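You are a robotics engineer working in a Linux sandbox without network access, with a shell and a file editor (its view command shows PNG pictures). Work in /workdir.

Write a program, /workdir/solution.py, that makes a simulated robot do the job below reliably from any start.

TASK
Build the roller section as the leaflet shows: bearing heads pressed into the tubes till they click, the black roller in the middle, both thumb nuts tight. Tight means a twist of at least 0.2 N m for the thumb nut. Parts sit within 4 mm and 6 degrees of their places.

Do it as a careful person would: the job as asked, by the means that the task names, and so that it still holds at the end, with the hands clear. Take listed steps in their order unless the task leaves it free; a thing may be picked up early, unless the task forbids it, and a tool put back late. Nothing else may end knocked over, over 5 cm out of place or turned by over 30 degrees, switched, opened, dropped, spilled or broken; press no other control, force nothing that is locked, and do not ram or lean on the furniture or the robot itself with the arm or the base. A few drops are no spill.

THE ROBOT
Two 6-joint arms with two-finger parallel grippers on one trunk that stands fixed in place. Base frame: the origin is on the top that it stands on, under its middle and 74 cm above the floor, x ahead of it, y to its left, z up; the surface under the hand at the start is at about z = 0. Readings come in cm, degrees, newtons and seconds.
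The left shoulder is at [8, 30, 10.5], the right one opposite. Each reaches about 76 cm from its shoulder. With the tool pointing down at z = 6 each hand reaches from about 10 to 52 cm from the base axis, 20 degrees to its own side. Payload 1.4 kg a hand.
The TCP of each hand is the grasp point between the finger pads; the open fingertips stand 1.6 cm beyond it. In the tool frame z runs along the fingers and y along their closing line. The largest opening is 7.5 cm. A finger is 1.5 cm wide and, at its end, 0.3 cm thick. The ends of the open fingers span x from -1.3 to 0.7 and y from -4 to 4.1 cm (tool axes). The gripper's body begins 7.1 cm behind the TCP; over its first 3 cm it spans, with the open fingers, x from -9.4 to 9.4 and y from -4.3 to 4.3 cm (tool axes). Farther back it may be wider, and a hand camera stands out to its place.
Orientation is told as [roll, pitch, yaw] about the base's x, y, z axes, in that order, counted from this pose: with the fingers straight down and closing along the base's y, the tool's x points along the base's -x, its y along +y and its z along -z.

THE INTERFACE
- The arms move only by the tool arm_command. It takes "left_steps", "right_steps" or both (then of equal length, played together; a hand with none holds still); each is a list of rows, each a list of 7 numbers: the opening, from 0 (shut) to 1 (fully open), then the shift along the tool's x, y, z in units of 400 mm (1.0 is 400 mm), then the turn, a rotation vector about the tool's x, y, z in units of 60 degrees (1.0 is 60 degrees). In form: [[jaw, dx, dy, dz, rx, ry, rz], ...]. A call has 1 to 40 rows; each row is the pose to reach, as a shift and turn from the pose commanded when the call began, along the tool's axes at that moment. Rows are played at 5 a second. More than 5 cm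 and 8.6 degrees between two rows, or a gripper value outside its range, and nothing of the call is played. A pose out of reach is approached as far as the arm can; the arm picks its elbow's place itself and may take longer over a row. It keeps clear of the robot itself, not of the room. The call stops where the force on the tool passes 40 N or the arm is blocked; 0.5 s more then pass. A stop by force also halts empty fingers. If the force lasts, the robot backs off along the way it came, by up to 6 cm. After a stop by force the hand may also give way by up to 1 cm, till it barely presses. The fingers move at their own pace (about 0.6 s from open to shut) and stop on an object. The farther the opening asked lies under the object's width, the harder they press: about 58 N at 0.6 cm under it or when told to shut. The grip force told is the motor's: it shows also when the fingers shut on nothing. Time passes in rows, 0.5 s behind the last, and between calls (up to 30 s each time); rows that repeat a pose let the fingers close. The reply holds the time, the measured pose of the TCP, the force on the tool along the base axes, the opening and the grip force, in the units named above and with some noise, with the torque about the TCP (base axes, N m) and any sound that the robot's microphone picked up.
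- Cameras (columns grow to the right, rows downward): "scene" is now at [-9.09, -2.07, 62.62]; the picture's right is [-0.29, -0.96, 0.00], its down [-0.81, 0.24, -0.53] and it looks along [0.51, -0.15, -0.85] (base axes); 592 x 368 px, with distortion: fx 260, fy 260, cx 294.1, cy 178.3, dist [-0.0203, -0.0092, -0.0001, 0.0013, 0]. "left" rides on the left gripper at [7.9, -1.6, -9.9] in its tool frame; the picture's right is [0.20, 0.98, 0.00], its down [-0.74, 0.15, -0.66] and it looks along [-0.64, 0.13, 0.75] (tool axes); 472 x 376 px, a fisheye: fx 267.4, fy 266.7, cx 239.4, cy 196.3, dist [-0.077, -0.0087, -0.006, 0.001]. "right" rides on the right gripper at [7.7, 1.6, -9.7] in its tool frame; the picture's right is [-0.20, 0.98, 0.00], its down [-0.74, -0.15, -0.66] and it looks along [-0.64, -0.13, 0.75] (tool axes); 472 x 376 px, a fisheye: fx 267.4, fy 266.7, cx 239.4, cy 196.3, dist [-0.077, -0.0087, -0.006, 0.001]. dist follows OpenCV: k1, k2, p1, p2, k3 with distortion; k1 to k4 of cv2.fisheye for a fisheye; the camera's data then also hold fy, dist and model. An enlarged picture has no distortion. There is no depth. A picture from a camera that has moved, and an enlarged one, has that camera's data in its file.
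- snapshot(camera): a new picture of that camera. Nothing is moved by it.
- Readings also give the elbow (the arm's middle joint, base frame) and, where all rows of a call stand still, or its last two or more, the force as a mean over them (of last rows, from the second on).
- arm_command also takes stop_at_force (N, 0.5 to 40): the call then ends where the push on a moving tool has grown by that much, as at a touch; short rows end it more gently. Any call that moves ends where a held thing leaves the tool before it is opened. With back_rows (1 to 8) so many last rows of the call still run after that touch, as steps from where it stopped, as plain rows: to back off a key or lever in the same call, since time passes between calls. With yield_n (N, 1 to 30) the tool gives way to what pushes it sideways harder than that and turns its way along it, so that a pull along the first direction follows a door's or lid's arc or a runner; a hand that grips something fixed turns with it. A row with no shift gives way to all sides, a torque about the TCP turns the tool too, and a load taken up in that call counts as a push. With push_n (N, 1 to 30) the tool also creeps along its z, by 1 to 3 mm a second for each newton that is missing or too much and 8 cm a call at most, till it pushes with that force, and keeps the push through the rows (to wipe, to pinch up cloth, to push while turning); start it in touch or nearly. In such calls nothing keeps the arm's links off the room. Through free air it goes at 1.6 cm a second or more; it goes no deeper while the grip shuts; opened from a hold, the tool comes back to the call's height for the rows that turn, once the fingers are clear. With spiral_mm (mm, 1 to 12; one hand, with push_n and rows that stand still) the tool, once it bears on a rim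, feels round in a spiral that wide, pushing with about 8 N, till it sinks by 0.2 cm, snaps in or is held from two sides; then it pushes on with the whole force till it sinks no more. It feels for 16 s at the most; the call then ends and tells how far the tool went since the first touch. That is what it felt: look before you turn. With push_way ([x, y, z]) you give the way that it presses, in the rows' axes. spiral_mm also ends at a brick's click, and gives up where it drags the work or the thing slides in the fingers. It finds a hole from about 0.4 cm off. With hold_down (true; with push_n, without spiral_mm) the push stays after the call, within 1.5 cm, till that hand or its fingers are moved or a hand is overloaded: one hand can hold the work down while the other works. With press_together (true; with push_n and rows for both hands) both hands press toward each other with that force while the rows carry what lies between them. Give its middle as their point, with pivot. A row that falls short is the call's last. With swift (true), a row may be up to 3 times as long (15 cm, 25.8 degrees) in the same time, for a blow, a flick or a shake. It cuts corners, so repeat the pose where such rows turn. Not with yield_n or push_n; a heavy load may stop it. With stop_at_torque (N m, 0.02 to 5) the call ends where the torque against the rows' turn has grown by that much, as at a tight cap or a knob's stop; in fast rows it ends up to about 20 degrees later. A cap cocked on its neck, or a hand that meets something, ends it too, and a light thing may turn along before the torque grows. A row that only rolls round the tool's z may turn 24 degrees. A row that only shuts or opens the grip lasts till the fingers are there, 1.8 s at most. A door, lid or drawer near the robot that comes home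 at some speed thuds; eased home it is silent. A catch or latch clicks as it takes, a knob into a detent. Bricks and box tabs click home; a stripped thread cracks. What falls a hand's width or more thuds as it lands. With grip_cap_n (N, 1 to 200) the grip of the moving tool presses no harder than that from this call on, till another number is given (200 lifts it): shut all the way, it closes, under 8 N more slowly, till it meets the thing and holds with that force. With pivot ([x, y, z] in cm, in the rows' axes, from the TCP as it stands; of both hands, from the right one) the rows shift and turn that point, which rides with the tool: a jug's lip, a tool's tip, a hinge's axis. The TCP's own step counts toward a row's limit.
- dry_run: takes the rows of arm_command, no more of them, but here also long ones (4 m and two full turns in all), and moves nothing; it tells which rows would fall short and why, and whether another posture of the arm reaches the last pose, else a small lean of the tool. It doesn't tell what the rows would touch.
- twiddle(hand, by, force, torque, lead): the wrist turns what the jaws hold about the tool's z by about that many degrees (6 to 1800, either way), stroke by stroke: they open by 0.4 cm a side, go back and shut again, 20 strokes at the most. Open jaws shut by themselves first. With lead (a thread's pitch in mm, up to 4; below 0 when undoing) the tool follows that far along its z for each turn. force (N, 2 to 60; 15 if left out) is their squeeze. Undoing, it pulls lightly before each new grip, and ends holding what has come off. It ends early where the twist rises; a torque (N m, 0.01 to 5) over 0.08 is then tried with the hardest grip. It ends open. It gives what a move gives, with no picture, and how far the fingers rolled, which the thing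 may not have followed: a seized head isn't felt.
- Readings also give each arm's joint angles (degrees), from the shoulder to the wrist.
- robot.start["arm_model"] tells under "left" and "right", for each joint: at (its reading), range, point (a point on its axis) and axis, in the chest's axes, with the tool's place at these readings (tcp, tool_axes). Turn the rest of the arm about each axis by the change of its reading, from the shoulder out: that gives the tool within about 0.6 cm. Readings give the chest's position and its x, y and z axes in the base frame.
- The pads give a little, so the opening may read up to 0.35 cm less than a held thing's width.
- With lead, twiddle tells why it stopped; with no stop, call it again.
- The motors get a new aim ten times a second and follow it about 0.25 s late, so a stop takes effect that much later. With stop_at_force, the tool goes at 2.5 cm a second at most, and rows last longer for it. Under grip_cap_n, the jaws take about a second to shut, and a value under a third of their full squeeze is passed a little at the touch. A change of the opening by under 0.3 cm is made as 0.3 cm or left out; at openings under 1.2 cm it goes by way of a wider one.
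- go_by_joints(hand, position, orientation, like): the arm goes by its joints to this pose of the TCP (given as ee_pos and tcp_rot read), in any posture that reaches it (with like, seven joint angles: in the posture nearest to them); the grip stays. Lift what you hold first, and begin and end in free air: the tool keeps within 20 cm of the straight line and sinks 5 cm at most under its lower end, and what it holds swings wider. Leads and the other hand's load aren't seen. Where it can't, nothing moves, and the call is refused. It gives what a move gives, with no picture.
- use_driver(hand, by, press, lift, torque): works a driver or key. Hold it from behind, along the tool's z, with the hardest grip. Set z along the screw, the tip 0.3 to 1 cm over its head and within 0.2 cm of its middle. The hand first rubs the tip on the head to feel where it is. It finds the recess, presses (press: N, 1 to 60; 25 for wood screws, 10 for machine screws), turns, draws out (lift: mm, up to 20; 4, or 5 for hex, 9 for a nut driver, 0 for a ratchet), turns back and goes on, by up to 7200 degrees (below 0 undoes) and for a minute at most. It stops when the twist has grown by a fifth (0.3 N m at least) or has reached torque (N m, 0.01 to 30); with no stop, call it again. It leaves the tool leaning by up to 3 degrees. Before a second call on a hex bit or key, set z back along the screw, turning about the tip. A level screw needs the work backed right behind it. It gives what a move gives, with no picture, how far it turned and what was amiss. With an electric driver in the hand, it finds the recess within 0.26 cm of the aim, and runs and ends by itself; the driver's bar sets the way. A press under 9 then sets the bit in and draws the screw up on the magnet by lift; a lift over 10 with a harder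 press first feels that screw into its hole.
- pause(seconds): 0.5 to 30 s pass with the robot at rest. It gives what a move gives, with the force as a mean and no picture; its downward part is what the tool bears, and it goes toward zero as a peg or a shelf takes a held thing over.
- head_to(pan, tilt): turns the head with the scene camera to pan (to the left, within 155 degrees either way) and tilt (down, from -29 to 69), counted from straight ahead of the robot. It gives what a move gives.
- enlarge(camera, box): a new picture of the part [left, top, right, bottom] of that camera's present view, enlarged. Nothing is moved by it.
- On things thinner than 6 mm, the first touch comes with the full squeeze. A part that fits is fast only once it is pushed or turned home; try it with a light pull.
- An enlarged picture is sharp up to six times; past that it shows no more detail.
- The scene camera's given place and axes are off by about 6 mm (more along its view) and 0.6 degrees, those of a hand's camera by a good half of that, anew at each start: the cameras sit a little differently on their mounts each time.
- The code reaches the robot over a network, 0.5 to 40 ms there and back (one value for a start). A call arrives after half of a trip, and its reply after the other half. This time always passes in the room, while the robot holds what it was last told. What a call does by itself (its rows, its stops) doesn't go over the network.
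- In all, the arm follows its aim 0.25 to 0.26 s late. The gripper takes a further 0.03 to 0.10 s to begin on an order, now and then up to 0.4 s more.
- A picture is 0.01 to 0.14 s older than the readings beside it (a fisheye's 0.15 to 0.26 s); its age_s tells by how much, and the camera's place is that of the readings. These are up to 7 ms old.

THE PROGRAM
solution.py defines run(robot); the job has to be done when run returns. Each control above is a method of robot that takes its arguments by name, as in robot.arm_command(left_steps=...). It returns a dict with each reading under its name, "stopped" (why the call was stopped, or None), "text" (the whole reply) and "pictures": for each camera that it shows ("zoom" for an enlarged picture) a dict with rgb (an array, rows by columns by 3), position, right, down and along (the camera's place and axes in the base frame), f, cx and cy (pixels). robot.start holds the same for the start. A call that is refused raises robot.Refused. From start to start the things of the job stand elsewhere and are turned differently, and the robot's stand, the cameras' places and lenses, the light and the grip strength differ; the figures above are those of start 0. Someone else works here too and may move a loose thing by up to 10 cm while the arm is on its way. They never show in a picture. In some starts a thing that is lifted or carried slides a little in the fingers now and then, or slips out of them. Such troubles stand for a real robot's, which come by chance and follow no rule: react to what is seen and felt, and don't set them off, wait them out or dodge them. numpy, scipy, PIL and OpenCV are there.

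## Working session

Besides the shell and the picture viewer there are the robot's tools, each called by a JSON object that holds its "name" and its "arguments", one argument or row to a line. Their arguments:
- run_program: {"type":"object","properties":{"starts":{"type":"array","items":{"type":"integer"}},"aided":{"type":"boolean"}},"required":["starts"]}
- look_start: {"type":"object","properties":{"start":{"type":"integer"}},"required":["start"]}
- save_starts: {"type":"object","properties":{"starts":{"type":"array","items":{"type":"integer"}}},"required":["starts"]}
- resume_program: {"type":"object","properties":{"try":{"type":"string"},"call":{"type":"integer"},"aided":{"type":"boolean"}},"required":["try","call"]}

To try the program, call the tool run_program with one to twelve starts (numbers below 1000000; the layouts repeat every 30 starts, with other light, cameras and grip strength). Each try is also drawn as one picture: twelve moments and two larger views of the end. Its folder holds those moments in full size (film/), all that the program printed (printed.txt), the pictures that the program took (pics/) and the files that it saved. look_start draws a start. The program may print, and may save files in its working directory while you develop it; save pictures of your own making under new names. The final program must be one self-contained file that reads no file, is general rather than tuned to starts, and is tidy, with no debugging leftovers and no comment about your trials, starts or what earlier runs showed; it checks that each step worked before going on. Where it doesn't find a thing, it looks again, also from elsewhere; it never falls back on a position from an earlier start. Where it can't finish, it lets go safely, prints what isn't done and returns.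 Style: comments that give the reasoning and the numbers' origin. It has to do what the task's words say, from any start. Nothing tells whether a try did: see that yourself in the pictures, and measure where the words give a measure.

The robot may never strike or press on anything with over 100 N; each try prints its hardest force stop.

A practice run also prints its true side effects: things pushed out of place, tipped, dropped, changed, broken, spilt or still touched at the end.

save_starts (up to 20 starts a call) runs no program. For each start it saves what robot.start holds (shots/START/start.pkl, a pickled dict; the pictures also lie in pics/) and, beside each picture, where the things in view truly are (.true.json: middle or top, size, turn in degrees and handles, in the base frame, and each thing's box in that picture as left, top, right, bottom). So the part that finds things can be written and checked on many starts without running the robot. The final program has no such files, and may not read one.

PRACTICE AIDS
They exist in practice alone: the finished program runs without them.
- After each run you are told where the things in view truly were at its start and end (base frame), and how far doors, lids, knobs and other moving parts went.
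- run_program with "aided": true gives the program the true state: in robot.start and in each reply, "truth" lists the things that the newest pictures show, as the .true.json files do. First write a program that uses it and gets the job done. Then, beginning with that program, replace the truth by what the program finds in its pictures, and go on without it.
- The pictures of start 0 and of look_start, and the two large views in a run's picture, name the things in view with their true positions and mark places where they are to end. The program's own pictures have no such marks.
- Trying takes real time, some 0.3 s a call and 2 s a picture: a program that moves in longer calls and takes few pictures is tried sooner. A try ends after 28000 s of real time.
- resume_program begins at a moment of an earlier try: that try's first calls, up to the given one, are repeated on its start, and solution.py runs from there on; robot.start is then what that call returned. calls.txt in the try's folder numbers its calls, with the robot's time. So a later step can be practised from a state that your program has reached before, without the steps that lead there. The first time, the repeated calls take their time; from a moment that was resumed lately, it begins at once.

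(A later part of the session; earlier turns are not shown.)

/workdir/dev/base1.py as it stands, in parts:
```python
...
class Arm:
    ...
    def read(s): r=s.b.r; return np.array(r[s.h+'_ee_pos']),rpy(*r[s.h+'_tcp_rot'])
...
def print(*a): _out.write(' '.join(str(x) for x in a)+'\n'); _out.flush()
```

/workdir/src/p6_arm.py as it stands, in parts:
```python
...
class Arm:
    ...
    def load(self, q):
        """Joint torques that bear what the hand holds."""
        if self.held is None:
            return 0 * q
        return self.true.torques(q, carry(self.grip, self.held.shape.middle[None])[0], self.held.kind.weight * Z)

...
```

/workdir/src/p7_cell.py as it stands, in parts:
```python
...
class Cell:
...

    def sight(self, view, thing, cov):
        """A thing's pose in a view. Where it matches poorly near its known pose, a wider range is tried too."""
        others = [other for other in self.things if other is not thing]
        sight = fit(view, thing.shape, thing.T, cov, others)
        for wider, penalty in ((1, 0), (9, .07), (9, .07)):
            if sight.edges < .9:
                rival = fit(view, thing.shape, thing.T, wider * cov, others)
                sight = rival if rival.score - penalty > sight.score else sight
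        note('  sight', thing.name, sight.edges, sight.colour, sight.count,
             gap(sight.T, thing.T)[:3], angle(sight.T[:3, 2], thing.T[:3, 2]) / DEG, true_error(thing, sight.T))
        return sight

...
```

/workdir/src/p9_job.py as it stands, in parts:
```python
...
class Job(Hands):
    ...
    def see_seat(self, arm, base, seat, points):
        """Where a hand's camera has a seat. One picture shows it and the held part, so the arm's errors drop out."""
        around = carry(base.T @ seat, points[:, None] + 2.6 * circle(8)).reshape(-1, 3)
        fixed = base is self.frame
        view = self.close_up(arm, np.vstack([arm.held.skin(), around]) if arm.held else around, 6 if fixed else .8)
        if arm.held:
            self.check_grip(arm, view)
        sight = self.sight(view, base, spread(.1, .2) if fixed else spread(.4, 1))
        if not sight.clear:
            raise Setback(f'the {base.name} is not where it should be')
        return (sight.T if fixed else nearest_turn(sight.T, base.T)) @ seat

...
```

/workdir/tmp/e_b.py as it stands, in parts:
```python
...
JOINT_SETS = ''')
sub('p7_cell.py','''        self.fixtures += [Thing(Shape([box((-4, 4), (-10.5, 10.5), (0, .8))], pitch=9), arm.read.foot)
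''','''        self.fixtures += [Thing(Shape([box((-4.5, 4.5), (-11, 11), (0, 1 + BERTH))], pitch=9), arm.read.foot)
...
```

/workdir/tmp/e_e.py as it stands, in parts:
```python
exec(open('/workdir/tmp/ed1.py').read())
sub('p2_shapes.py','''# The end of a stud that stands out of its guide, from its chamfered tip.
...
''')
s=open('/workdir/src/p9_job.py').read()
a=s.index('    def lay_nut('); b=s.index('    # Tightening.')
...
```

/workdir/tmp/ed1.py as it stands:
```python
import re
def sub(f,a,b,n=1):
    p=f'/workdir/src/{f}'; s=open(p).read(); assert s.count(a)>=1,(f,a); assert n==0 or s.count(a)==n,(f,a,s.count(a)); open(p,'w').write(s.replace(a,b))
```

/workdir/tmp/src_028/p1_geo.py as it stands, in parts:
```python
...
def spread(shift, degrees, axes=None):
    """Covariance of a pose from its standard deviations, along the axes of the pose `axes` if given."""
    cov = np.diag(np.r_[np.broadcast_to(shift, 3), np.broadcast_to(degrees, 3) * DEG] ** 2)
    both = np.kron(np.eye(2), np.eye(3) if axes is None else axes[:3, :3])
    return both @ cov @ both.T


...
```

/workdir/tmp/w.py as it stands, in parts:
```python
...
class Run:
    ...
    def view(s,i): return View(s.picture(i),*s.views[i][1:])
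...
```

```bash
cd /workdir && cat > tmp/m1.py <<'E'
import pickle,sys,numpy as np,glob
np.set_printoptions(precision=2,suppress=True,linewidth=200)
from scipy.spatial.transform import Rotation as R
for d in sorted(glob.glob('runs/029_*')):
    D=pickle.load(open(d+'/dbg.pkl','rb'))
    by={}
    for f in D['fits']:
        if f['shape'] and (f['shape'].startswith('ASM') or f['shape']=='FRAME'): by.setdefault(f['n'],[]).append(f)
    print(d)
    for n,fs in by.items():
        print(' ',n,' | '.join(f"{np.sqrt(f['cov'][0,0]):.2f} e{f['edges']:.2f} c{f['colour']:.2f} {(f['T']-f['guess'])[:3,3]}" for f in fs))
E
python tmp/m1.py | head -120
```

```text
runs/029_start1
  17 2.90 e0.73 c0.81 [-0.68 -0.12 -0.16] | 2.90 e0.73 c0.81 [-0.68 -0.12 -0.16] | 2.90 e0.73 c0.81 [-0.68 -0.12 -0.16] | 1.00 e0.73 c0.81 [-0.  0.  0.]
  20 0.98 e0.70 c0.97 [ 0.67 -0.01  0.28] | 0.98 e0.70 c0.97 [ 0.67 -0.01  0.28] | 0.98 e0.70 c0.97 [ 0.67 -0.01  0.28] | 1.00 e0.69 c0.97 [ 0.01 -0.01  0.01]
  23 0.49 e0.78 c1.00 [-0.31 -0.33 -0.29] | 0.49 e0.78 c1.00 [-0.31 -0.33 -0.29] | 0.49 e0.78 c1.00 [-0.31 -0.33 -0.29] | 1.00 e0.79 c1.00 [ 0.01  0.01 -0.01]
  26 0.27 e0.75 c0.84 [-0.01  0.21 -0.12] | 0.27 e0.75 c0.84 [-0.01  0.21 -0.12] | 0.27 e0.75 c0.84 [-0.01  0.21 -0.12] | 1.00 e0.76 c0.84 [ 0.   -0.01 -0.  ]
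  29 0.19 e0.68 c0.70 [-0.07 -0.06 -0.02] | 0.19 e0.69 c0.70 [-0.07 -0.06 -0.02] | 0.19 e0.69 c0.70 [-0.07 -0.06 -0.02] | 1.00 e0.69 c0.70 [-0.   -0.01 -0.01]
  32 0.17 e0.78 c0.89 [ 0.13  0.02 -0.09] | 0.17 e0.78 c0.89 [ 0.13  0.02 -0.09] | 0.17 e0.78 c0.89 [ 0.13  0.02 -0.09] | 1.00 e0.78 c0.89 [ 0.01 -0.    0.  ]
  35 0.21 e0.73 c0.85 [ 0.07 -0.01 -0.16] | 0.21 e0.73 c0.85 [ 0.07 -0.01 -0.16] | 0.21 e0.73 c0.85 [ 0.07 -0.   -0.15] | 1.00 e0.73 c0.85 [ 0.01 -0.01 -0.01]
  38 0.16 e0.75 c0.82 [-0.01  0.06  0.1 ] | 0.16 e0.75 c0.82 [-0.01  0.06  0.1 ] | 0.16 e0.75 c0.82 [-0.01  0.06  0.1 ] | 1.00 e0.75 c0.82 [0.   0.02 0.02]
  50 2.61 e0.80 c1.00 [-0.58 -0.91 -0.03] | 2.61 e0.80 c1.00 [-0.58 -0.91 -0.03] | 2.61 e0.80 c1.00 [-0.58 -0.91 -0.03] | 1.00 e0.79 c1.00 [-0. -0.  0.]
  53 0.43 e0.75 c1.00 [ 0.21 -0.39  0.01] | 0.43 e0.75 c1.00 [ 0.21 -0.39  0.01] | 0.43 e0.75 c1.00 [ 0.21 -0.4   0.01] | 1.00 e0.75 c1.00 [-0.   -0.02  0.01]
  56 0.47 e0.80 c0.83 [ 0.02  0.03 -0.05] | 0.47 e0.80 c0.83 [ 0.02  0.03 -0.06] | 0.47 e0.80 c0.83 [ 0.02  0.03 -0.06] | 1.00 e0.80 c0.83 [-0.  0.  0.]
  59 0.21 e0.70 c0.85 [-0.13  0.02 -0.06] | 0.21 e0.70 c0.85 [-0.13  0.02 -0.06] | 0.21 e0.70 c0.85 [-0.13  0.02 -0.06] | 1.00 e0.70 c0.85 [-0.01  0.01  0.02]
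  62 0.21 e0.71 c0.96 [ 0.    0.13 -0.02] | 0.21 e0.71 c0.96 [ 0.    0.13 -0.02] | 0.21 e0.71 c0.96 [ 0.    0.13 -0.02] | 1.00 e0.72 c0.98 [-0.01  0.    0.  ]
  65 0.22 e0.78 c1.00 [0.01 0.02 0.09] | 0.22 e0.77 c1.00 [0.01 0.02 0.1 ] | 0.22 e0.77 c1.00 [0.01 0.02 0.1 ] | 1.00 e0.78 c1.00 [-0.01 -0.02  0.02]
  68 0.18 e0.75 c0.95 [-0.05  0.06 -0.07] | 0.18 e0.74 c0.95 [-0.05  0.06 -0.07] | 0.18 e0.74 c0.95 [-0.05  0.06 -0.07] | 1.00 e0.75 c0.95 [-0.    0.06 -0.05]
  71 0.17 e0.86 c1.00 [-0.09 -0.03  0.03] | 0.17 e0.86 c1.00 [-0.09 -0.03  0.03] | 0.17 e0.86 c1.00 [-0.09 -0.03  0.03] | 1.00 e0.86 c1.00 [-0.  0.  0.]
  92 0.10 e0.77 c0.91 [-0.03  0.05  0.17] | 0.10 e0.77 c0.86 [-0.08 -0.02  0.25] | 0.30 e0.86 c0.90 [-0.11 -0.05  0.29] | 0.30 e0.85 c0.90 [-0.09 -0.04  0.28]
  98 0.10 e0.75 c0.97 [-0.05 -0.02  0.15] | 0.10 e0.75 c0.97 [-0.06 -0.04  0.17] | 0.30 e0.79 c0.90 [-0.06 -0.08  0.19] | 0.30 e0.78 c0.90 [-0.07 -0.09  0.19]
  133 0.10 e0.81 c0.91 [ 0.14 -0.26  0.03] | 0.10 e0.81 c0.91 [ 0.14 -0.26  0.03] | 0.30 e0.85 c0.91 [ 0.15 -0.27  0.06] | 0.30 e0.85 c0.91 [ 0.15 -0.27  0.06]
  140 0.10 e0.88 c0.96 [ 0.05 -0.04  0.06] | 0.10 e0.88 c0.96 [ 0.05 -0.04  0.06] | 0.30 e0.88 c0.96 [ 0.06 -0.01  0.1 ] | 0.30 e0.89 c0.96 [ 0.06 -0.01  0.1 ]
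runs/029_start10
  17 2.92 e0.74 c0.93 [ 0.02 -0.7  -0.03] | 2.92 e0.74 c0.93 [ 0.02 -0.69 -0.03] | 2.92 e0.74 c0.93 [ 0.02 -0.7  -0.03] | 1.00 e0.74 c0.93 [-0. -0. -0.]
  20 0.50 e0.73 c0.90 [ 0.27 -0.33  0.19] | 0.50 e0.73 c0.90 [ 0.27 -0.33  0.19] | 0.50 e0.73 c0.90 [ 0.27 -0.33  0.19] | 1.00 e0.73 c0.90 [ 0.   -0.01 -0.01]
  23 0.64 e0.67 c1.00 [ 0.22 -0.12  0.51] | 0.64 e0.67 c1.00 [ 0.22 -0.12  0.51] | 0.64 e0.67 c1.00 [ 0.22 -0.12  0.51] | 1.00 e0.67 c1.00 [-0.01 -0.    0.  ]
  26 0.32 e0.73 c1.00 [0.19 0.15 0.23] | 0.32 e0.73 c1.00 [0.19 0.15 0.23] | 0.32 e0.73 c1.00 [0.19 0.15 0.22] | 1.00 e0.74 c1.00 [-0.01 -0.01  0.01]
  29 0.22 e0.75 c0.91 [ 0.03 -0.01 -0.11] | 0.22 e0.75 c0.91 [ 0.03 -0.01 -0.11] | 0.22 e0.75 c0.91 [ 0.03 -0.01 -0.11] | 1.00 e0.76 c0.91 [ 0.01 -0.01 -0.01]
  32 0.20 e0.72 c0.87 [ 0.04  0.06 -0.05] | 0.20 e0.72 c0.87 [ 0.04  0.06 -0.05] | 0.20 e0.72 c0.87 [ 0.04  0.06 -0.05] | 1.00 e0.72 c0.87 [ 0.01 -0.   -0.01]
  35 0.17 e0.67 c0.79 [-0.14 -0.05 -0.1 ] | 0.17 e0.67 c0.79 [-0.14 -0.05 -0.1 ] | 0.17 e0.67 c0.79 [-0.14 -0.05 -0.1 ] | 1.00 e0.67 c0.79 [-0.01 -0.02 -0.03]
  38 0.17 e0.69 c0.84 [ 0.02  0.04 -0.02] | 0.17 e0.69 c0.84 [ 0.02  0.04 -0.02] | 0.17 e0.69 c0.84 [ 0.02  0.04 -0.02] | 1.00 e0.70 c0.84 [0.02 0.03 0.02]
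  50 2.75 e0.77 c1.00 [1.63 0.08 2.96] | 2.75 e0.77 c1.00 [1.63 0.08 2.96] | 2.75 e0.77 c1.00 [1.63 0.08 2.96] | 1.00 e0.77 c1.00 [ 0. -0.  0.]
  53 0.46 e0.72 c1.00 [ 0.29 -0.4   0.26] | 0.46 e0.73 c1.00 [ 0.29 -0.4   0.26] | 0.46 e0.73 c1.00 [ 0.29 -0.4   0.26] | 1.00 e0.72 c1.00 [ 0.01 -0.01  0.01]
  56 0.74 e0.69 c1.00 [-0.18 -0.15 -0.43] | 0.74 e0.69 c1.00 [-0.18 -0.15 -0.43] | 0.74 e0.69 c1.00 [-0.18 -0.15 -0.43] | 1.00 e0.69 c1.00 [-0.02 -0.01  0.03]
  59 0.65 e0.72 c1.00 [-0.24 -0.31 -0.22] | 0.65 e0.72 c1.00 [-0.24 -0.31 -0.22] | 0.65 e0.72 c1.00 [-0.24 -0.31 -0.22] | 1.00 e0.72 c1.00 [-0.01 -0.    0.01]
  62 0.23 e0.77 c0.98 [-0.09  0.1   0.02] | 0.23 e0.77 c0.98 [-0.09  0.1   0.02] | 0.23 e0.77 c0.98 [-0.09  0.1   0.02] | 1.00 e0.78 c0.98 [-0.01  0.03 -0.04]
  65 0.16 e0.74 c0.95 [ 0.01  0.   -0.11] | 0.16 e0.74 c0.95 [ 0.01  0.   -0.11] | 0.16 e0.74 c0.95 [ 0.01  0.   -0.11] | 1.00 e0.75 c0.95 [-0.    0.01 -0.01]
  68 0.16 e0.84 c0.98 [ 0.05 -0.01  0.11] | 0.16 e0.84 c0.98 [ 0.05 -0.01  0.11] | 0.16 e0.84 c0.98 [ 0.05 -0.01  0.11] | 1.00 e0.84 c0.98 [ 0.  0. -0.]
  71 0.16 e0.74 c1.00 [ 0.05 -0.03 -0.01] | 0.16 e0.74 c1.00 [ 0.05 -0.02 -0.  ] | 0.16 e0.74 c1.00 [ 0.05 -0.02 -0.  ] | 1.00 e0.74 c1.00 [ 0.01 -0.01 -0.01]
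  92 0.10 e0.78 c1.00 [ 0.03 -0.14  0.14] | 0.10 e0.78 c1.00 [ 0.07 -0.05  0.05] | 0.30 e0.78 c1.00 [ 0.04 -0.14  0.13] | 0.30 e0.78 c1.00 [ 0.04 -0.14  0.13]
  102 0.10 e0.80 c1.00 [ 0.01 -0.03  0.07] | 0.10 e0.80 c1.00 [ 0.01 -0.03  0.07] | 0.30 e0.79 c1.00 [ 0.02 -0.03  0.06] | 0.30 e0.79 c1.00 [ 0.02 -0.03  0.06]
  139 0.10 e0.84 c0.89 [ 0.09 -0.02  0.01] | 0.10 e0.84 c0.89 [ 0.09 -0.02  0.01] | 0.30 e0.78 c0.89 [ 0.31 -0.27 -0.2 ] | 0.30 e0.77 c0.89 [ 0.31 -0.28 -0.2 ]
  148 0.10 e0.80 c0.91 [ 0.06 -0.07  0.04] | 0.10 e0.83 c0.89 [ 0.04 -0.01  0.05] | 0.30 e0.82 c0.93 [ 0.03 -0.05  0.07] | 0.30 e0.82 c0.93 [ 0.03 -0.06  0.07]
runs/029_start11
  17 3.00 e0.76 c0.98 [ 0.78 -0.3   1.05] | 3.00 e0.76 c0.98 [ 0.78 -0.3   1.05] | 3.00 e0.76 c0.98 [ 0.78 -0.3   1.05] | 1.00 e0.76 c0.98 [ 0. -0. -0.]
  20 0.43 e0.75 c1.00 [-0.18 -0.31  0.36] | 0.43 e0.74 c1.00 [-0.18 -0.31  0.36] | 0.43 e0.74 c1.00 [-0.18 -0.31  0.36] | 1.00 e0.75 c1.00 [-0.01  0.    0.  ]
  23 0.81 e0.76 c0.98 [-0.03 -0.21  0.17] | 0.81 e0.76 c0.98 [-0.03 -0.21  0.17] | 0.81 e0.76 c0.98 [-0.03 -0.21  0.17] | 1.00 e0.76 c0.98 [ 0.   -0.01 -0.01]
  26 0.43 e0.79 c1.00 [0.11 0.14 0.05] | 0.43 e0.79 c1.00 [0.11 0.14 0.05] | 0.43 e0.79 c1.00 [0.11 0.14 0.05] | 1.00 e0.79 c1.00 [ 0.    0.01 -0.01]
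  29 0.16 e0.81 c1.00 [-0.04 -0.08  0.08] | 0.16 e0.81 c1.00 [-0.04 -0.08  0.08] | 0.16 e0.81 c1.00 [-0.04 -0.08  0.08] | 1.00 e0.80 c1.00 [ 0.   -0.    0.01]
  32 0.21 e0.77 c1.00 [ 0.07 -0.04  0.13] | 0.21 e0.77 c1.00 [ 0.06 -0.04  0.13] | 0.21 e0.77 c1.00 [ 0.07 -0.04  0.13] | 1.00 e0.78 c1.00 [0. 0. 0.]
  35 0.16 e0.78 c1.00 [-0.05 -0.1  -0.16] | 0.16 e0.78 c1.00 [-0.05 -0.1  -0.16] | 0.16 e0.78 c1.00 [-0.05 -0.1  -0.16] | 1.00 e0.78 c1.00 [-0.   -0.   -0.02]
  38 0.17 e0.71 c0.96 [-0.1  -0.01  0.04] | 0.17 e0.71 c0.96 [-0.1  -0.01  0.03] | 0.17 e0.71 c0.96 [-0.11 -0.01  0.03] | 1.00 e0.72 c0.96 [0.   0.01 0.01]
  50 2.74 e0.72 c0.84 [-0.82 -0.97 -1.49] | 2.74 e0.72 c0.84 [-0.82 -0.97 -1.49] | 2.74 e0.72 c0.84 [-0.82 -0.97 -1.49] | 1.00 e0.72 c0.84 [-0. -0.  0.]
  53 0.35 e0.71 c0.86 [ 0.2  -0.1   0.02] | 0.35 e0.71 c0.86 [ 0.2  -0.1   0.02] | 0.35 e0.71 c0.86 [ 0.2  -0.1   0.02] | 1.00 e0.70 c0.86 [ 0.   -0.02  0.01]
  56 0.82 e0.68 c0.89 [-0.58  0.89  0.18] | 0.82 e0.68 c0.89 [-0.58  0.89  0.18] | 0.82 e0.68 c0.89 [-0.58  0.89  0.18] | 1.00 e0.68 c0.89 [-0.    0.01 -0.01]
  59 0.43 e0.73 c0.90 [-0.33  0.23  0.06] | 0.43 e0.73 c0.90 [-0.33  0.23  0.06] | 0.43 e0.73 c0.90 [-0.34  0.22  0.07] | 1.00 e0.73 c0.90 [-0.02 -0.03  0.03]
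  62 0.24 e0.75 c0.89 [ 0.15  0.29 -0.1 ] | 0.24 e0.75 c0.89 [ 0.15  0.29 -0.1 ] | 0.24 e0.75 c0.89 [ 0.15  0.29 -0.1 ] | 1.00 e0.76 c0.89 [-0.    0.03 -0.02]
  65 0.20 e0.80 c0.81 [ 0.1  -0.03  0.24] | 0.20 e0.80 c0.81 [ 0.1  -0.03  0.24] | 0.20 e0.80 c0.81 [ 0.1  -0.03  0.24] | 1.00 e0.80 c0.80 [ 0.  0. -0.]
  68 0.19 e0.77 c0.95 [-0.18  0.11 -0.11] | 0.19 e0.77 c0.95 [-0.18  0.11 -0.11] | 0.19 e0.77 c0.95 [-0.18  0.11 -0.11] | 1.00 e0.77 c0.97 [-0. -0. -0.]
  71 0.16 e0.74 c0.96 [-0.06  0.06 -0.12] | 0.16 e0.74 c0.96 [-0.06  0.06 -0.12] | 0.16 e0.74 c0.98 [-0.05  0.06 -0.12] | 1.00 e0.74 c0.98 [ 0.   -0.01 -0.02]
  94 0.10 e0.88 c1.00 [-0.02  0.1   0.04] | 0.10 e0.88 c1.00 [-0.02  0.1   0.04] | 0.30 e0.88 c1.00 [-0.02  0.08  0.06] | 0.30 e0.88 c1.00 [-0.02  0.08  0.06]
  104 0.10 e0.70 c1.00 [-0.02  0.02  0.06] | 0.10 e0.70 c0.94 [-0.08 -0.09  0.13] | 0.30 e0.71 c0.94 [-0.09 -0.1   0.16] | 0.30 e0.70 c1.00 [-0.02  0.02  0.05]
  138 0.10 e0.76 c0.90 [-0.02 -0.01  0.08] | 0.10 e0.76 c0.90 [-0.02 -0.01  0.08] | 0.30 e0.77 c0.90 [-0.02 -0.01  0.08] | 0.30 e0.77 c0.90 [-0.02 -0.01  0.08]
  148 0.10 e0.84 c0.94 [-0.03 -0.01  0.09] | 0.10 e0.84 c0.94 [-0.03 -0.01  0.09] | 0.30 e0.84 c0.94 [-0.04 -0.    0.1 ] | 0.30 e0.84 c0.94 [-0.04 -0.    0.1 ]
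runs/029_start16
  17 3.22 e0.77 c0.71 [ 0.73 -0.93  2.38] | 3.22 e0.77 c0.71 [ 0.73 -0.93  2.38] | 3.22 e0.77 c0.71 [ 0.73 -0.93  2.38] | 1.00 e0.77 c0.71 [ 0. -0. -0.]
  20 0.84 e0.76 c0.93 [ 0.48 -0.24 -0.13] | 0.84 e0.76 c0.93 [ 0.48 -0.24 -0.13] | 0.84 e0.76 c0.93 [ 0.48 -0.24 -0.13] | 1.00 e0.77 c0.93 [ 0.   -0.01 -0.01]
  23 0.56 e0.76 c0.90 [-0.78  0.96 -0.75] | 0.56 e0.76 c0.90 [-0.78  0.96 -0.75] | 0.56 e0.76 c0.90 [-0.78  0.96 -0.75] | 1.00 e0.75 c0.90 [-0. -0. -0.]
  26 0.30 e0.76 c0.98 [0.27 0.1  0.07] | 0.30 e0.76 c0.98 [0.27 0.1  0.07] | 0.30 e0.76 c0.98 [0.27 0.1  0.07] | 1.00 e0.76 c0.98 [ 0. -0. -0.]
  29 0.18 e0.76 c1.00 [-0.05 -0.05 -0.01] | 0.18 e0.76 c1.00 [-0.05 -0.05 -0.01] | 0.18 e0.76 c1.00 [-0.05 -0.05 -0.01] | 1.00 e0.76 c1.00 [-0.   -0.01 -0.01]
  32 0.17 e0.84 c0.80 [-0.08 -0.02  0.07] | 0.17 e0.84 c0.80 [-0.08 -0.02  0.07] | 0.17 e0.84 c0.80 [-0.08 -0.02  0.07] | 1.00 e0.84 c0.80 [-0.   -0.01 -0.  ]
  35 0.18 e0.79 c0.97 [-0.07 -0.02 -0.1 ] | 0.18 e0.79 c0.97 [-0.07 -0.02 -0.1 ] | 0.18 e0.79 c0.97 [-0.07 -0.02 -0.1 ] | 1.00 e0.79 c0.97 [ 0.  0. -0.]
  38 0.16 e0.77 c0.90 [-0.04 -0.04 -0.03] | 0.16 e0.77 c0.90 [-0.04 -0.04 -0.03] | 0.16 e0.77 c0.90 [-0.04 -0.04 -0.03] | 1.00 e0.77 c0.90 [-0. -0.  0.]
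  50 2.86 e0.74 c1.00 [-0.27 -0.06  0.9 ] | 2.86 e0.74 c1.00 [-0.27 -0.06  0.9 ] | 2.86 e0.74 c1.00 [-0.27 -0.06  0.9 ] | 1.00 e0.74 c1.00 [ 0.  0. -0.]
  53 1.04 e0.71 c0.98 [0.51 0.47 0.18] | 1.04 e0.71 c0.98 [0.51 0.47 0.18] | 1.04 e0.71 c0.98 [0.51 0.47 0.18] | 1.00 e0.71 c0.98 [ 0. -0.  0.]
  56 0.74 e0.80 c1.00 [-0.2   0.07 -0.06] | 0.74 e0.80 c1.00 [-0.2   0.07 -0.06] | 0.74 e0.80 c1.00 [-0.2   0.07 -0.06] | 1.00 e0.80 c1.00 [ 0.  0. -0.]
  59 0.29 e0.65 c0.88 [-0.14  0.1  -0.05] | 0.29 e0.65 c0.88 [-0.14  0.1  -0.05] | 0.29 e0.65 c0.88 [-0.14  0.1  -0.05] | 1.00 e0.66 c0.90 [-0.01  0.01 -0.02]
  62 0.18 e0.76 c1.00 [ 0.1   0.01 -0.05] | 0.18 e0.76 c1.00 [ 0.1   0.01 -0.05] | 0.18 e0.76 c1.00 [ 0.1   0.01 -0.05] | 1.00 e0.76 c1.00 [ 0.01  0.   -0.  ]
  65 0.18 e0.76 c1.00 [0.04 0.02 0.09] | 0.18 e0.76 c1.00 [0.04 0.02 0.09] | 0.18 e0.76 c1.00 [0.04 0.02 0.09] | 1.00 e0.76 c1.00 [-0.  0.  0.]
  68 0.16 e0.78 c0.98 [0.06 0.11 0.01] | 0.16 e0.78 c0.98 [0.06 0.11 0.01] | 0.16 e0.78 c0.98 [0.06 0.11 0.01] | 1.00 e0.80 c0.98 [-0.01  0.01  0.02]
  71 0.16 e0.77 c1.00 [ 0.03  0.05 -0.12] | 0.16 e0.77 c1.00 [ 0.03  0.05 -0.12] | 0.16 e0.77 c1.00 [ 0.03  0.05 -0.12] | 1.00 e0.77 c1.00 [ 0.02  0.04 -0.04]
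  93 0.10 e0.78 c1.00 [ 0.06 -0.01  0.03] | 0.10 e0.78 c1.00 [ 0.06 -0.01  0.03] | 0.30 e0.78 c1.00 [ 0.07 -0.    0.02] | 0.30 e0.78 c1.00 [ 0.07 -0.    0.02]
  99 0.10 e0.73 c1.00 [0.06 0.01 0.1 ] | 0.10 e0.73 c1.00 [0.06 0.02 0.1 ] | 0.30 e0.73 c1.00 [0.05 0.01 0.1 ] | 0.30 e0.76 c1.00 [-0.06 -0.1   0.22]
  134 0.10 e0.74 c0.76 [ 0.04 -0.04 -0.  ] | 0.10 e0.74 c0.76 [ 0.04 -0.04 -0.  ] | 0.30 e0.74 c0.76 [ 0.05 -0.04 -0.01] | 0.30 e0.74 c0.76 [ 0.05 -0.04 -0.  ]
  144 0.10 e0.76 c0.76 [ 0.01 -0.03  0.09] | 0.10 e0.76 c0.76 [ 0.01 -0.03  0.09] | 0.30 e0.77 c0.76 [ 0.03 -0.04  0.08] | 0.30 e0.77 c0.76 [ 0.03 -0.04  0.08]
runs/029_start3
  17 3.21 e0.73 c0.93 [ 0.1  -0.71 -0.57] | 3.21 e0.73 c0.93 [ 0.1  -0.71 -0.57] | 3.21 e0.73 c0.93 [ 0.1  -0.71 -0.57] | 1.00 e0.73 c0.93 [ 0.   -0.01 -0.01]
  20 0.77 e0.74 c0.91 [-0.43  0.05 -0.4 ] | 0.77 e0.74 c0.91 [-0.43  0.05 -0.4 ] | 0.77 e0.74 c0.91 [-0.43  0.05 -0.4 ] | 1.00 e0.75 c0.91 [-0.   -0.01 -0.01]
  23 0.50 e0.71 c0.98 [-0.15 -0.61  0.6 ] | 0.50 e0.71 c0.98 [-0.15 -0.61  0.6 ] | 0.50 e0.71 c0.98 [-0.14 -0.61  0.6 ] | 1.00 e0.70 c0.98 [-0.02  0.    0.02]
  26 0.28 e0.70 c0.82 [ 0.18  0.12 -0.04] | 0.28 e0.70 c0.82 [ 0.18  0.12 -0.04] | 0.28 e0.70 c0.82 [ 0.18  0.12 -0.04] | 1.00 e0.70 c0.82 [ 0.   -0.   -0.01]
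  29 0.22 e0.70 c0.86 [ 0.    0.07 -0.18] | 0.22 e0.70 c0.86 [ 0.    0.07 -0.18] | 0.22 e0.70 c0.86 [ 0.    0.07 -0.18] | 1.00 e0.71 c0.86 [-0.01 -0.03 -0.03]
  32 0.18 e0.74 c0.83 [ 0.06  0.08 -0.04] | 0.18 e0.74 c0.83 [ 0.06  0.08 -0.04] | 0.18 e0.73 c0.83 [ 0.06  0.08 -0.04] | 1.00 e0.74 c0.83 [0.01 0.02 0.02]
  35 0.16 e0.85 c1.00 [ 0.02 -0.01  0.06] | 0.16 e0.85 c1.00 [ 0.02 -0.01  0.06] | 0.16 e0.85 c1.00 [ 0.02 -0.01  0.06] | 1.00 e0.85 c1.00 [ 0.   -0.01 -0.01]
  38 0.16 e0.74 c1.00 [-0.01  0.18  0.02] | 0.16 e0.74 c1.00 [-0.01  0.18  0.02] | 0.16 e0.74 c1.00 [-0.01  0.18  0.02] | 1.00 e0.74 c1.00 [ 0.01  0.   -0.01]
  50 2.75 e0.74 c0.98 [-1.06 -0.59  0.84] | 2.75 e0.74 c0.98 [-1.06 -0.59  0.84] | 2.75 e0.74 c0.98 [-1.06 -0.59  0.84] | 1.00 e0.74 c0.98 [-0.  0. -0.]
  53 0.47 e0.75 c1.00 [0.32 0.05 0.1 ] | 0.47 e0.76 c1.00 [0.32 0.06 0.1 ] | 0.47 e0.76 c1.00 [0.32 0.06 0.1 ] | 1.00 e0.76 c1.00 [0. 0. 0.]
  56 0.83 e0.65 c0.94 [ 0.54 -0.24 -0.11] | 0.83 e0.65 c0.94 [ 0.54 -0.24 -0.11] | 0.83 e0.65 c0.96 [ 0.54 -0.24 -0.11] | 1.00 e0.65 c0.94 [-0.02  0.    0.04]
  59 0.31 e0.79 c0.98 [-0.07  0.11  0.2 ] | 0.31 e0.79 c0.98 [-0.07  0.11  0.2 ] | 0.31 e0.79 c0.98 [-0.07  0.11  0.2 ] | 1.00 e0.78 c0.98 [-0.01  0.01  0.01]
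  62 0.23 e0.81 c1.00 [0.27 0.04 0.03] | 0.23 e0.81 c1.00 [0.27 0.04 0.03] | 0.23 e0.81 c1.00 [0.27 0.04 0.03] | 1.00 e0.82 c1.00 [ 0.  0. -0.]
  65 0.21 e0.73 c1.00 [-0.14  0.01  0.04] | 0.21 e0.73 c1.00 [-0.14  0.01  0.04] | 0.21 e0.73 c1.00 [-0.14  0.01  0.04] | 1.00 e0.73 c1.00 [-0. -0.  0.]
  68 0.17 e0.68 c1.00 [-0.03  0.02 -0.06] | 0.17 e0.68 c1.00 [-0.03  0.02 -0.07] | 0.17 e0.68 c1.00 [-0.03  0.02 -0.06] | 1.00 e0.74 c1.00 [ 0.03  0.14 -0.13]
  71 0.16 e0.85 c1.00 [-0.05 -0.15  0.07] | 0.16 e0.85 c1.00 [-0.05 -0.15  0.07] | 0.16 e0.85 c1.00 [-0.05 -0.15  0.07] | 1.00 e0.86 c1.00 [-0. -0. -0.]
  93 0.10 e0.79 c1.00 [0.02 0.02 0.11] | 0.10 e0.79 c1.00 [0.02 0.02 0.11] | 0.30 e0.79 c1.00 [0.02 0.02 0.1 ] | 0.30 e0.79 c1.00 [0.02 0.02 0.1 ]
  98 0.10 e0.86 c1.00 [-0.01 -0.    0.14] | 0.10 e0.86 c1.00 [-0.01 -0.    0.14] | 0.30 e0.85 c1.00 [-0.02 -0.    0.13] | 0.30 e0.85 c1.00 [-0.02 -0.    0.14]
  129 0.10 e0.83 c0.94 [-0.05 -0.03  0.06] | 0.10 e0.83 c0.94 [-0.05 -0.03  0.06] | 0.30 e0.83 c0.96 [-0.06 -0.02  0.08] | 0.30 e0.84 c0.96 [-0.06 -0.02  0.08]
  136 0.10 e0.86 c0.98 [-0.04 -0.03  0.15] | 0.10 e0.86 c0.98 [-0.04 -0.03  0.15] | 0.30 e0.87 c0.96 [-0.03 -0.03  0.17] | 0.30 e0.87 c0.96 [-0.03 -0.03  0.17]
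runs/029_start7
  17 2.91 e0.67 c0.95 [-1.13 -0.81 -0.74] | 2.91 e0.67 c0.95 [-1.13 -0.82 -0.74] | 2.91 e0.67 c0.95 [-1.13 -0.82 -0.74] | 1.00 e0.67 c0.95 [-0. -0. -0.]
  20 1.13 e0.67 c0.91 [-0.11 -0.82  0.77] | 1.13 e0.66 c0.91 [-0.11 -0.82  0.77] | 1.13 e0.66 c0.91 [-0.11 -0.82  0.77] | 1.00 e0.66 c0.91 [ 0.01 -0.01 -0.01]
  23 0.32 e0.72 c1.00 [-0.24  0.05  0.04] | 0.32 e0.71 c1.00 [-0.24  0.05  0.04] | 0.32 e0.72 c1.00 [-0.24  0.05  0.04] | 1.00 e0.71 c1.00 [-0.06  0.01  0.08]
  26 0.19 e0.69 c1.00 [-0.1  -0.11 -0.16] | 0.19 e0.69 c1.00 [-0.1  -0.11 -0.16] | 0.19 e0.69 c1.00 [-0.1  -0.11 -0.16] | 1.00 e0.69 c1.00 [ 0.   -0.01 -0.01]
  29 0.32 e0.72 c0.96 [-0.13 -0.03 -0.12] | 0.32 e0.72 c0.96 [-0.13 -0.03 -0.12] | 0.32 e0.72 c0.96 [-0.13 -0.03 -0.12] | 1.00 e0.72 c0.96 [ 0.01 -0.01 -0.01]
  32 0.17 e0.73 c1.00 [ 0.06 -0.17  0.02] | 0.17 e0.73 c1.00 [ 0.06 -0.17  0.02] | 0.17 e0.73 c1.00 [ 0.06 -0.17  0.02] | 1.00 e0.73 c1.00 [ 0.01 -0.02 -0.03]
  35 0.20 e0.71 c0.98 [-0.24 -0.14 -0.02] | 0.20 e0.71 c0.98 [-0.24 -0.14 -0.02] | 0.20 e0.71 c0.98 [-0.24 -0.14 -0.02] | 1.00 e0.71 c0.98 [-0.02 -0.05 -0.05]
  38 0.17 e0.72 c0.96 [0.06 0.04 0.07] | 0.17 e0.72 c0.96 [0.06 0.04 0.07] | 0.17 e0.72 c0.96 [0.06 0.04 0.07] | 1.00 e0.72 c0.96 [-0.    0.01  0.01]
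  50 2.97 e0.64 c0.93 [ 0.41 -1.44  0.43] | 2.97 e0.64 c0.93 [ 0.41 -1.45  0.43] | 2.97 e0.64 c0.93 [ 0.41 -1.46  0.44] | 1.00 e0.64 c0.93 [ 0.01 -0.01  0.01]
  53 0.60 e0.70 c1.00 [-0.47  0.2  -0.12] | 0.60 e0.70 c1.00 [-0.47  0.2  -0.12] | 0.60 e0.70 c1.00 [-0.47  0.2  -0.12] | 1.00 e0.69 c1.00 [-0.  0.  0.]
  56 0.34 e0.73 c1.00 [-0.21  0.17 -0.15] | 0.34 e0.73 c1.00 [-0.21  0.17 -0.15] | 0.34 e0.73 c1.00 [-0.21  0.17 -0.15] | 1.00 e0.73 c1.00 [-0. -0.  0.]
  59 0.31 e0.83 c1.00 [-0.28 -0.    0.06] | 0.31 e0.83 c1.00 [-0.28 -0.    0.06] | 0.31 e0.83 c1.00 [-0.28 -0.    0.06] | 1.00 e0.82 c1.00 [-0.02 -0.01  0.02]
  62 0.24 e0.69 c0.97 [0.02 0.07 0.05] | 0.24 e0.69 c0.97 [0.02 0.07 0.05] | 0.24 e0.69 c0.97 [0.02 0.07 0.05] | 1.00 e0.69 c0.97 [ 0.    0.01 -0.01]
  65 0.17 e0.68 c1.00 [-0.02 -0.09 -0.11] | 0.17 e0.68 c1.00 [-0.02 -0.09 -0.11] | 0.17 e0.68 c1.00 [-0.02 -0.09 -0.11] | 1.00 e0.70 c1.00 [-0.01  0.01 -0.05]
```

```bash
cd /workdir && python tmp/m1.py | tail -14
```

```text
  65 0.17 e0.68 c1.00 [-0.02 -0.09 -0.11] | 0.17 e0.68 c1.00 [-0.02 -0.09 -0.11] | 0.17 e0.68 c1.00 [-0.02 -0.09 -0.11] | 1.00 e0.70 c1.00 [-0.01  0.01 -0.05]
  68 0.16 e0.73 c1.00 [-0.09  0.06  0.13] | 0.16 e0.73 c1.00 [-0.09  0.06  0.13] | 0.16 e0.73 c1.00 [-0.09  0.06  0.13] | 1.00 e0.73 c1.00 [-0.01 -0.01  0.01]
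  71 0.16 e0.76 c1.00 [-0.03 -0.07 -0.  ] | 0.16 e0.76 c1.00 [-0.03 -0.07 -0.  ] | 0.16 e0.76 c1.00 [-0.03 -0.07 -0.  ] | 1.00 e0.76 c1.00 [-0. -0. -0.]
  92 0.10 e0.73 c0.98 [ 0.01 -0.02  0.04] | 0.10 e0.73 c0.98 [ 0.01 -0.02  0.04] | 0.30 e0.73 c0.98 [ 0.01 -0.03  0.06] | 0.30 e0.82 c0.95 [-0.07 -0.29  0.28]
  104 0.10 e0.74 c1.00 [-0.02 -0.    0.07] | 0.10 e0.74 c1.00 [-0.02 -0.    0.07] | 0.30 e0.75 c1.00 [-0.04 -0.07  0.17] | 0.30 e0.75 c1.00 [-0.04 -0.07  0.17]
  111 0.10 e0.69 c1.00 [-0.03 -0.01  0.05] | 0.10 e0.69 c1.00 [-0.03 -0.01  0.05] | 0.30 e0.80 c0.98 [-0.1  -0.23  0.25] | 0.30 e0.80 c0.98 [-0.1  -0.23  0.25]
  123 0.10 e0.72 c1.00 [-0.04 -0.    0.09] | 0.10 e0.72 c1.00 [-0.04 -0.    0.09] | 0.30 e0.75 c1.00 [-0.05 -0.08  0.2 ] | 0.30 e0.75 c1.00 [-0.05 -0.08  0.2 ]
  128 0.10 e0.74 c0.95 [ 0.02 -0.04  0.03] | 0.10 e0.74 c0.95 [ 0.02 -0.04  0.03] | 0.30 e0.84 c0.92 [-0.06 -0.3   0.27] | 0.30 e0.84 c0.92 [-0.06 -0.3   0.27]
  138 0.10 e0.72 c1.00 [-0.    0.01  0.06] | 0.10 e0.72 c1.00 [-0.    0.01  0.06] | 0.30 e0.74 c1.00 [-0.02 -0.05  0.15] | 0.30 e0.73 c1.00 [-0.02 -0.05  0.14]
  144 0.10 e0.74 c0.95 [-0.01 -0.02  0.03] | 0.10 e0.74 c0.95 [-0.01 -0.02  0.03] | 0.30 e0.84 c0.88 [-0.07 -0.29  0.27] | 0.30 e0.74 c0.95 [-0.01 -0.03  0.05]
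  153 0.10 e0.72 c1.00 [ 0.   -0.02  0.07] | 0.10 e0.72 c1.00 [ 0.   -0.01  0.06] | 0.30 e0.75 c1.00 [-0.02 -0.08  0.17] | 0.30 e0.75 c1.00 [-0.02 -0.08  0.17]
  159 0.10 e0.68 c0.98 [-0.05 -0.15  0.08] | 0.10 e0.68 c0.98 [-0.05 -0.15  0.08] | 0.30 e0.78 c0.93 [-0.13 -0.44  0.3 ] | 0.30 e0.70 c0.98 [-0.05 -0.16  0.1 ]
  196 0.10 e0.82 c0.91 [ 0.13 -0.04  0.09] | 0.10 e0.82 c0.91 [ 0.13 -0.04  0.09] | 0.30 e0.82 c0.91 [ 0.14 -0.05  0.08] | 0.30 e0.82 c0.91 [ 0.14 -0.05  0.08]
  206 0.10 e0.82 c0.93 [0.07 0.01 0.08] | 0.10 e0.82 c0.93 [0.07 0.01 0.08] | 0.30 e0.82 c0.93 [0.08 0.01 0.09] | 0.30 e0.82 c0.93 [0.08 0.01 0.1 ]
```

```bash
cd /workdir && cat > tmp/e_f.py <<'E'
exec(open('/workdir/tmp/ed1.py').read())
sub('p7_cell.py','''    def sight(self, view, thing, cov):
        """A thing's pose in a view. Where it matches poorly near its known pose, a wider range is tried too."""''','''    def sight(self, view, thing, cov, enough=.9):
        """A thing's pose in a view. Unless enough edges match near its known pose, a wider range is tried too."""''')
sub('p7_cell.py','if sight.edges < .9:','if sight.edges < enough:')
sub('p9_job.py','''        sight = self.sight(view, base, spread(.1, .2) if fixed else spread(.4, 1))
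''','''        # The frame's place is known well; a wide search could take a held guide's edges for those of a wall.
        sight = self.sight(view, base, spread(.1, .2), .62) if fixed else self.sight(view, base, spread(.4, 1))
''')
E
python tmp/e_f.py && cat dev/x0.py && ./mk.sh dev/x0.py
```

```text
2347 solution.py
```

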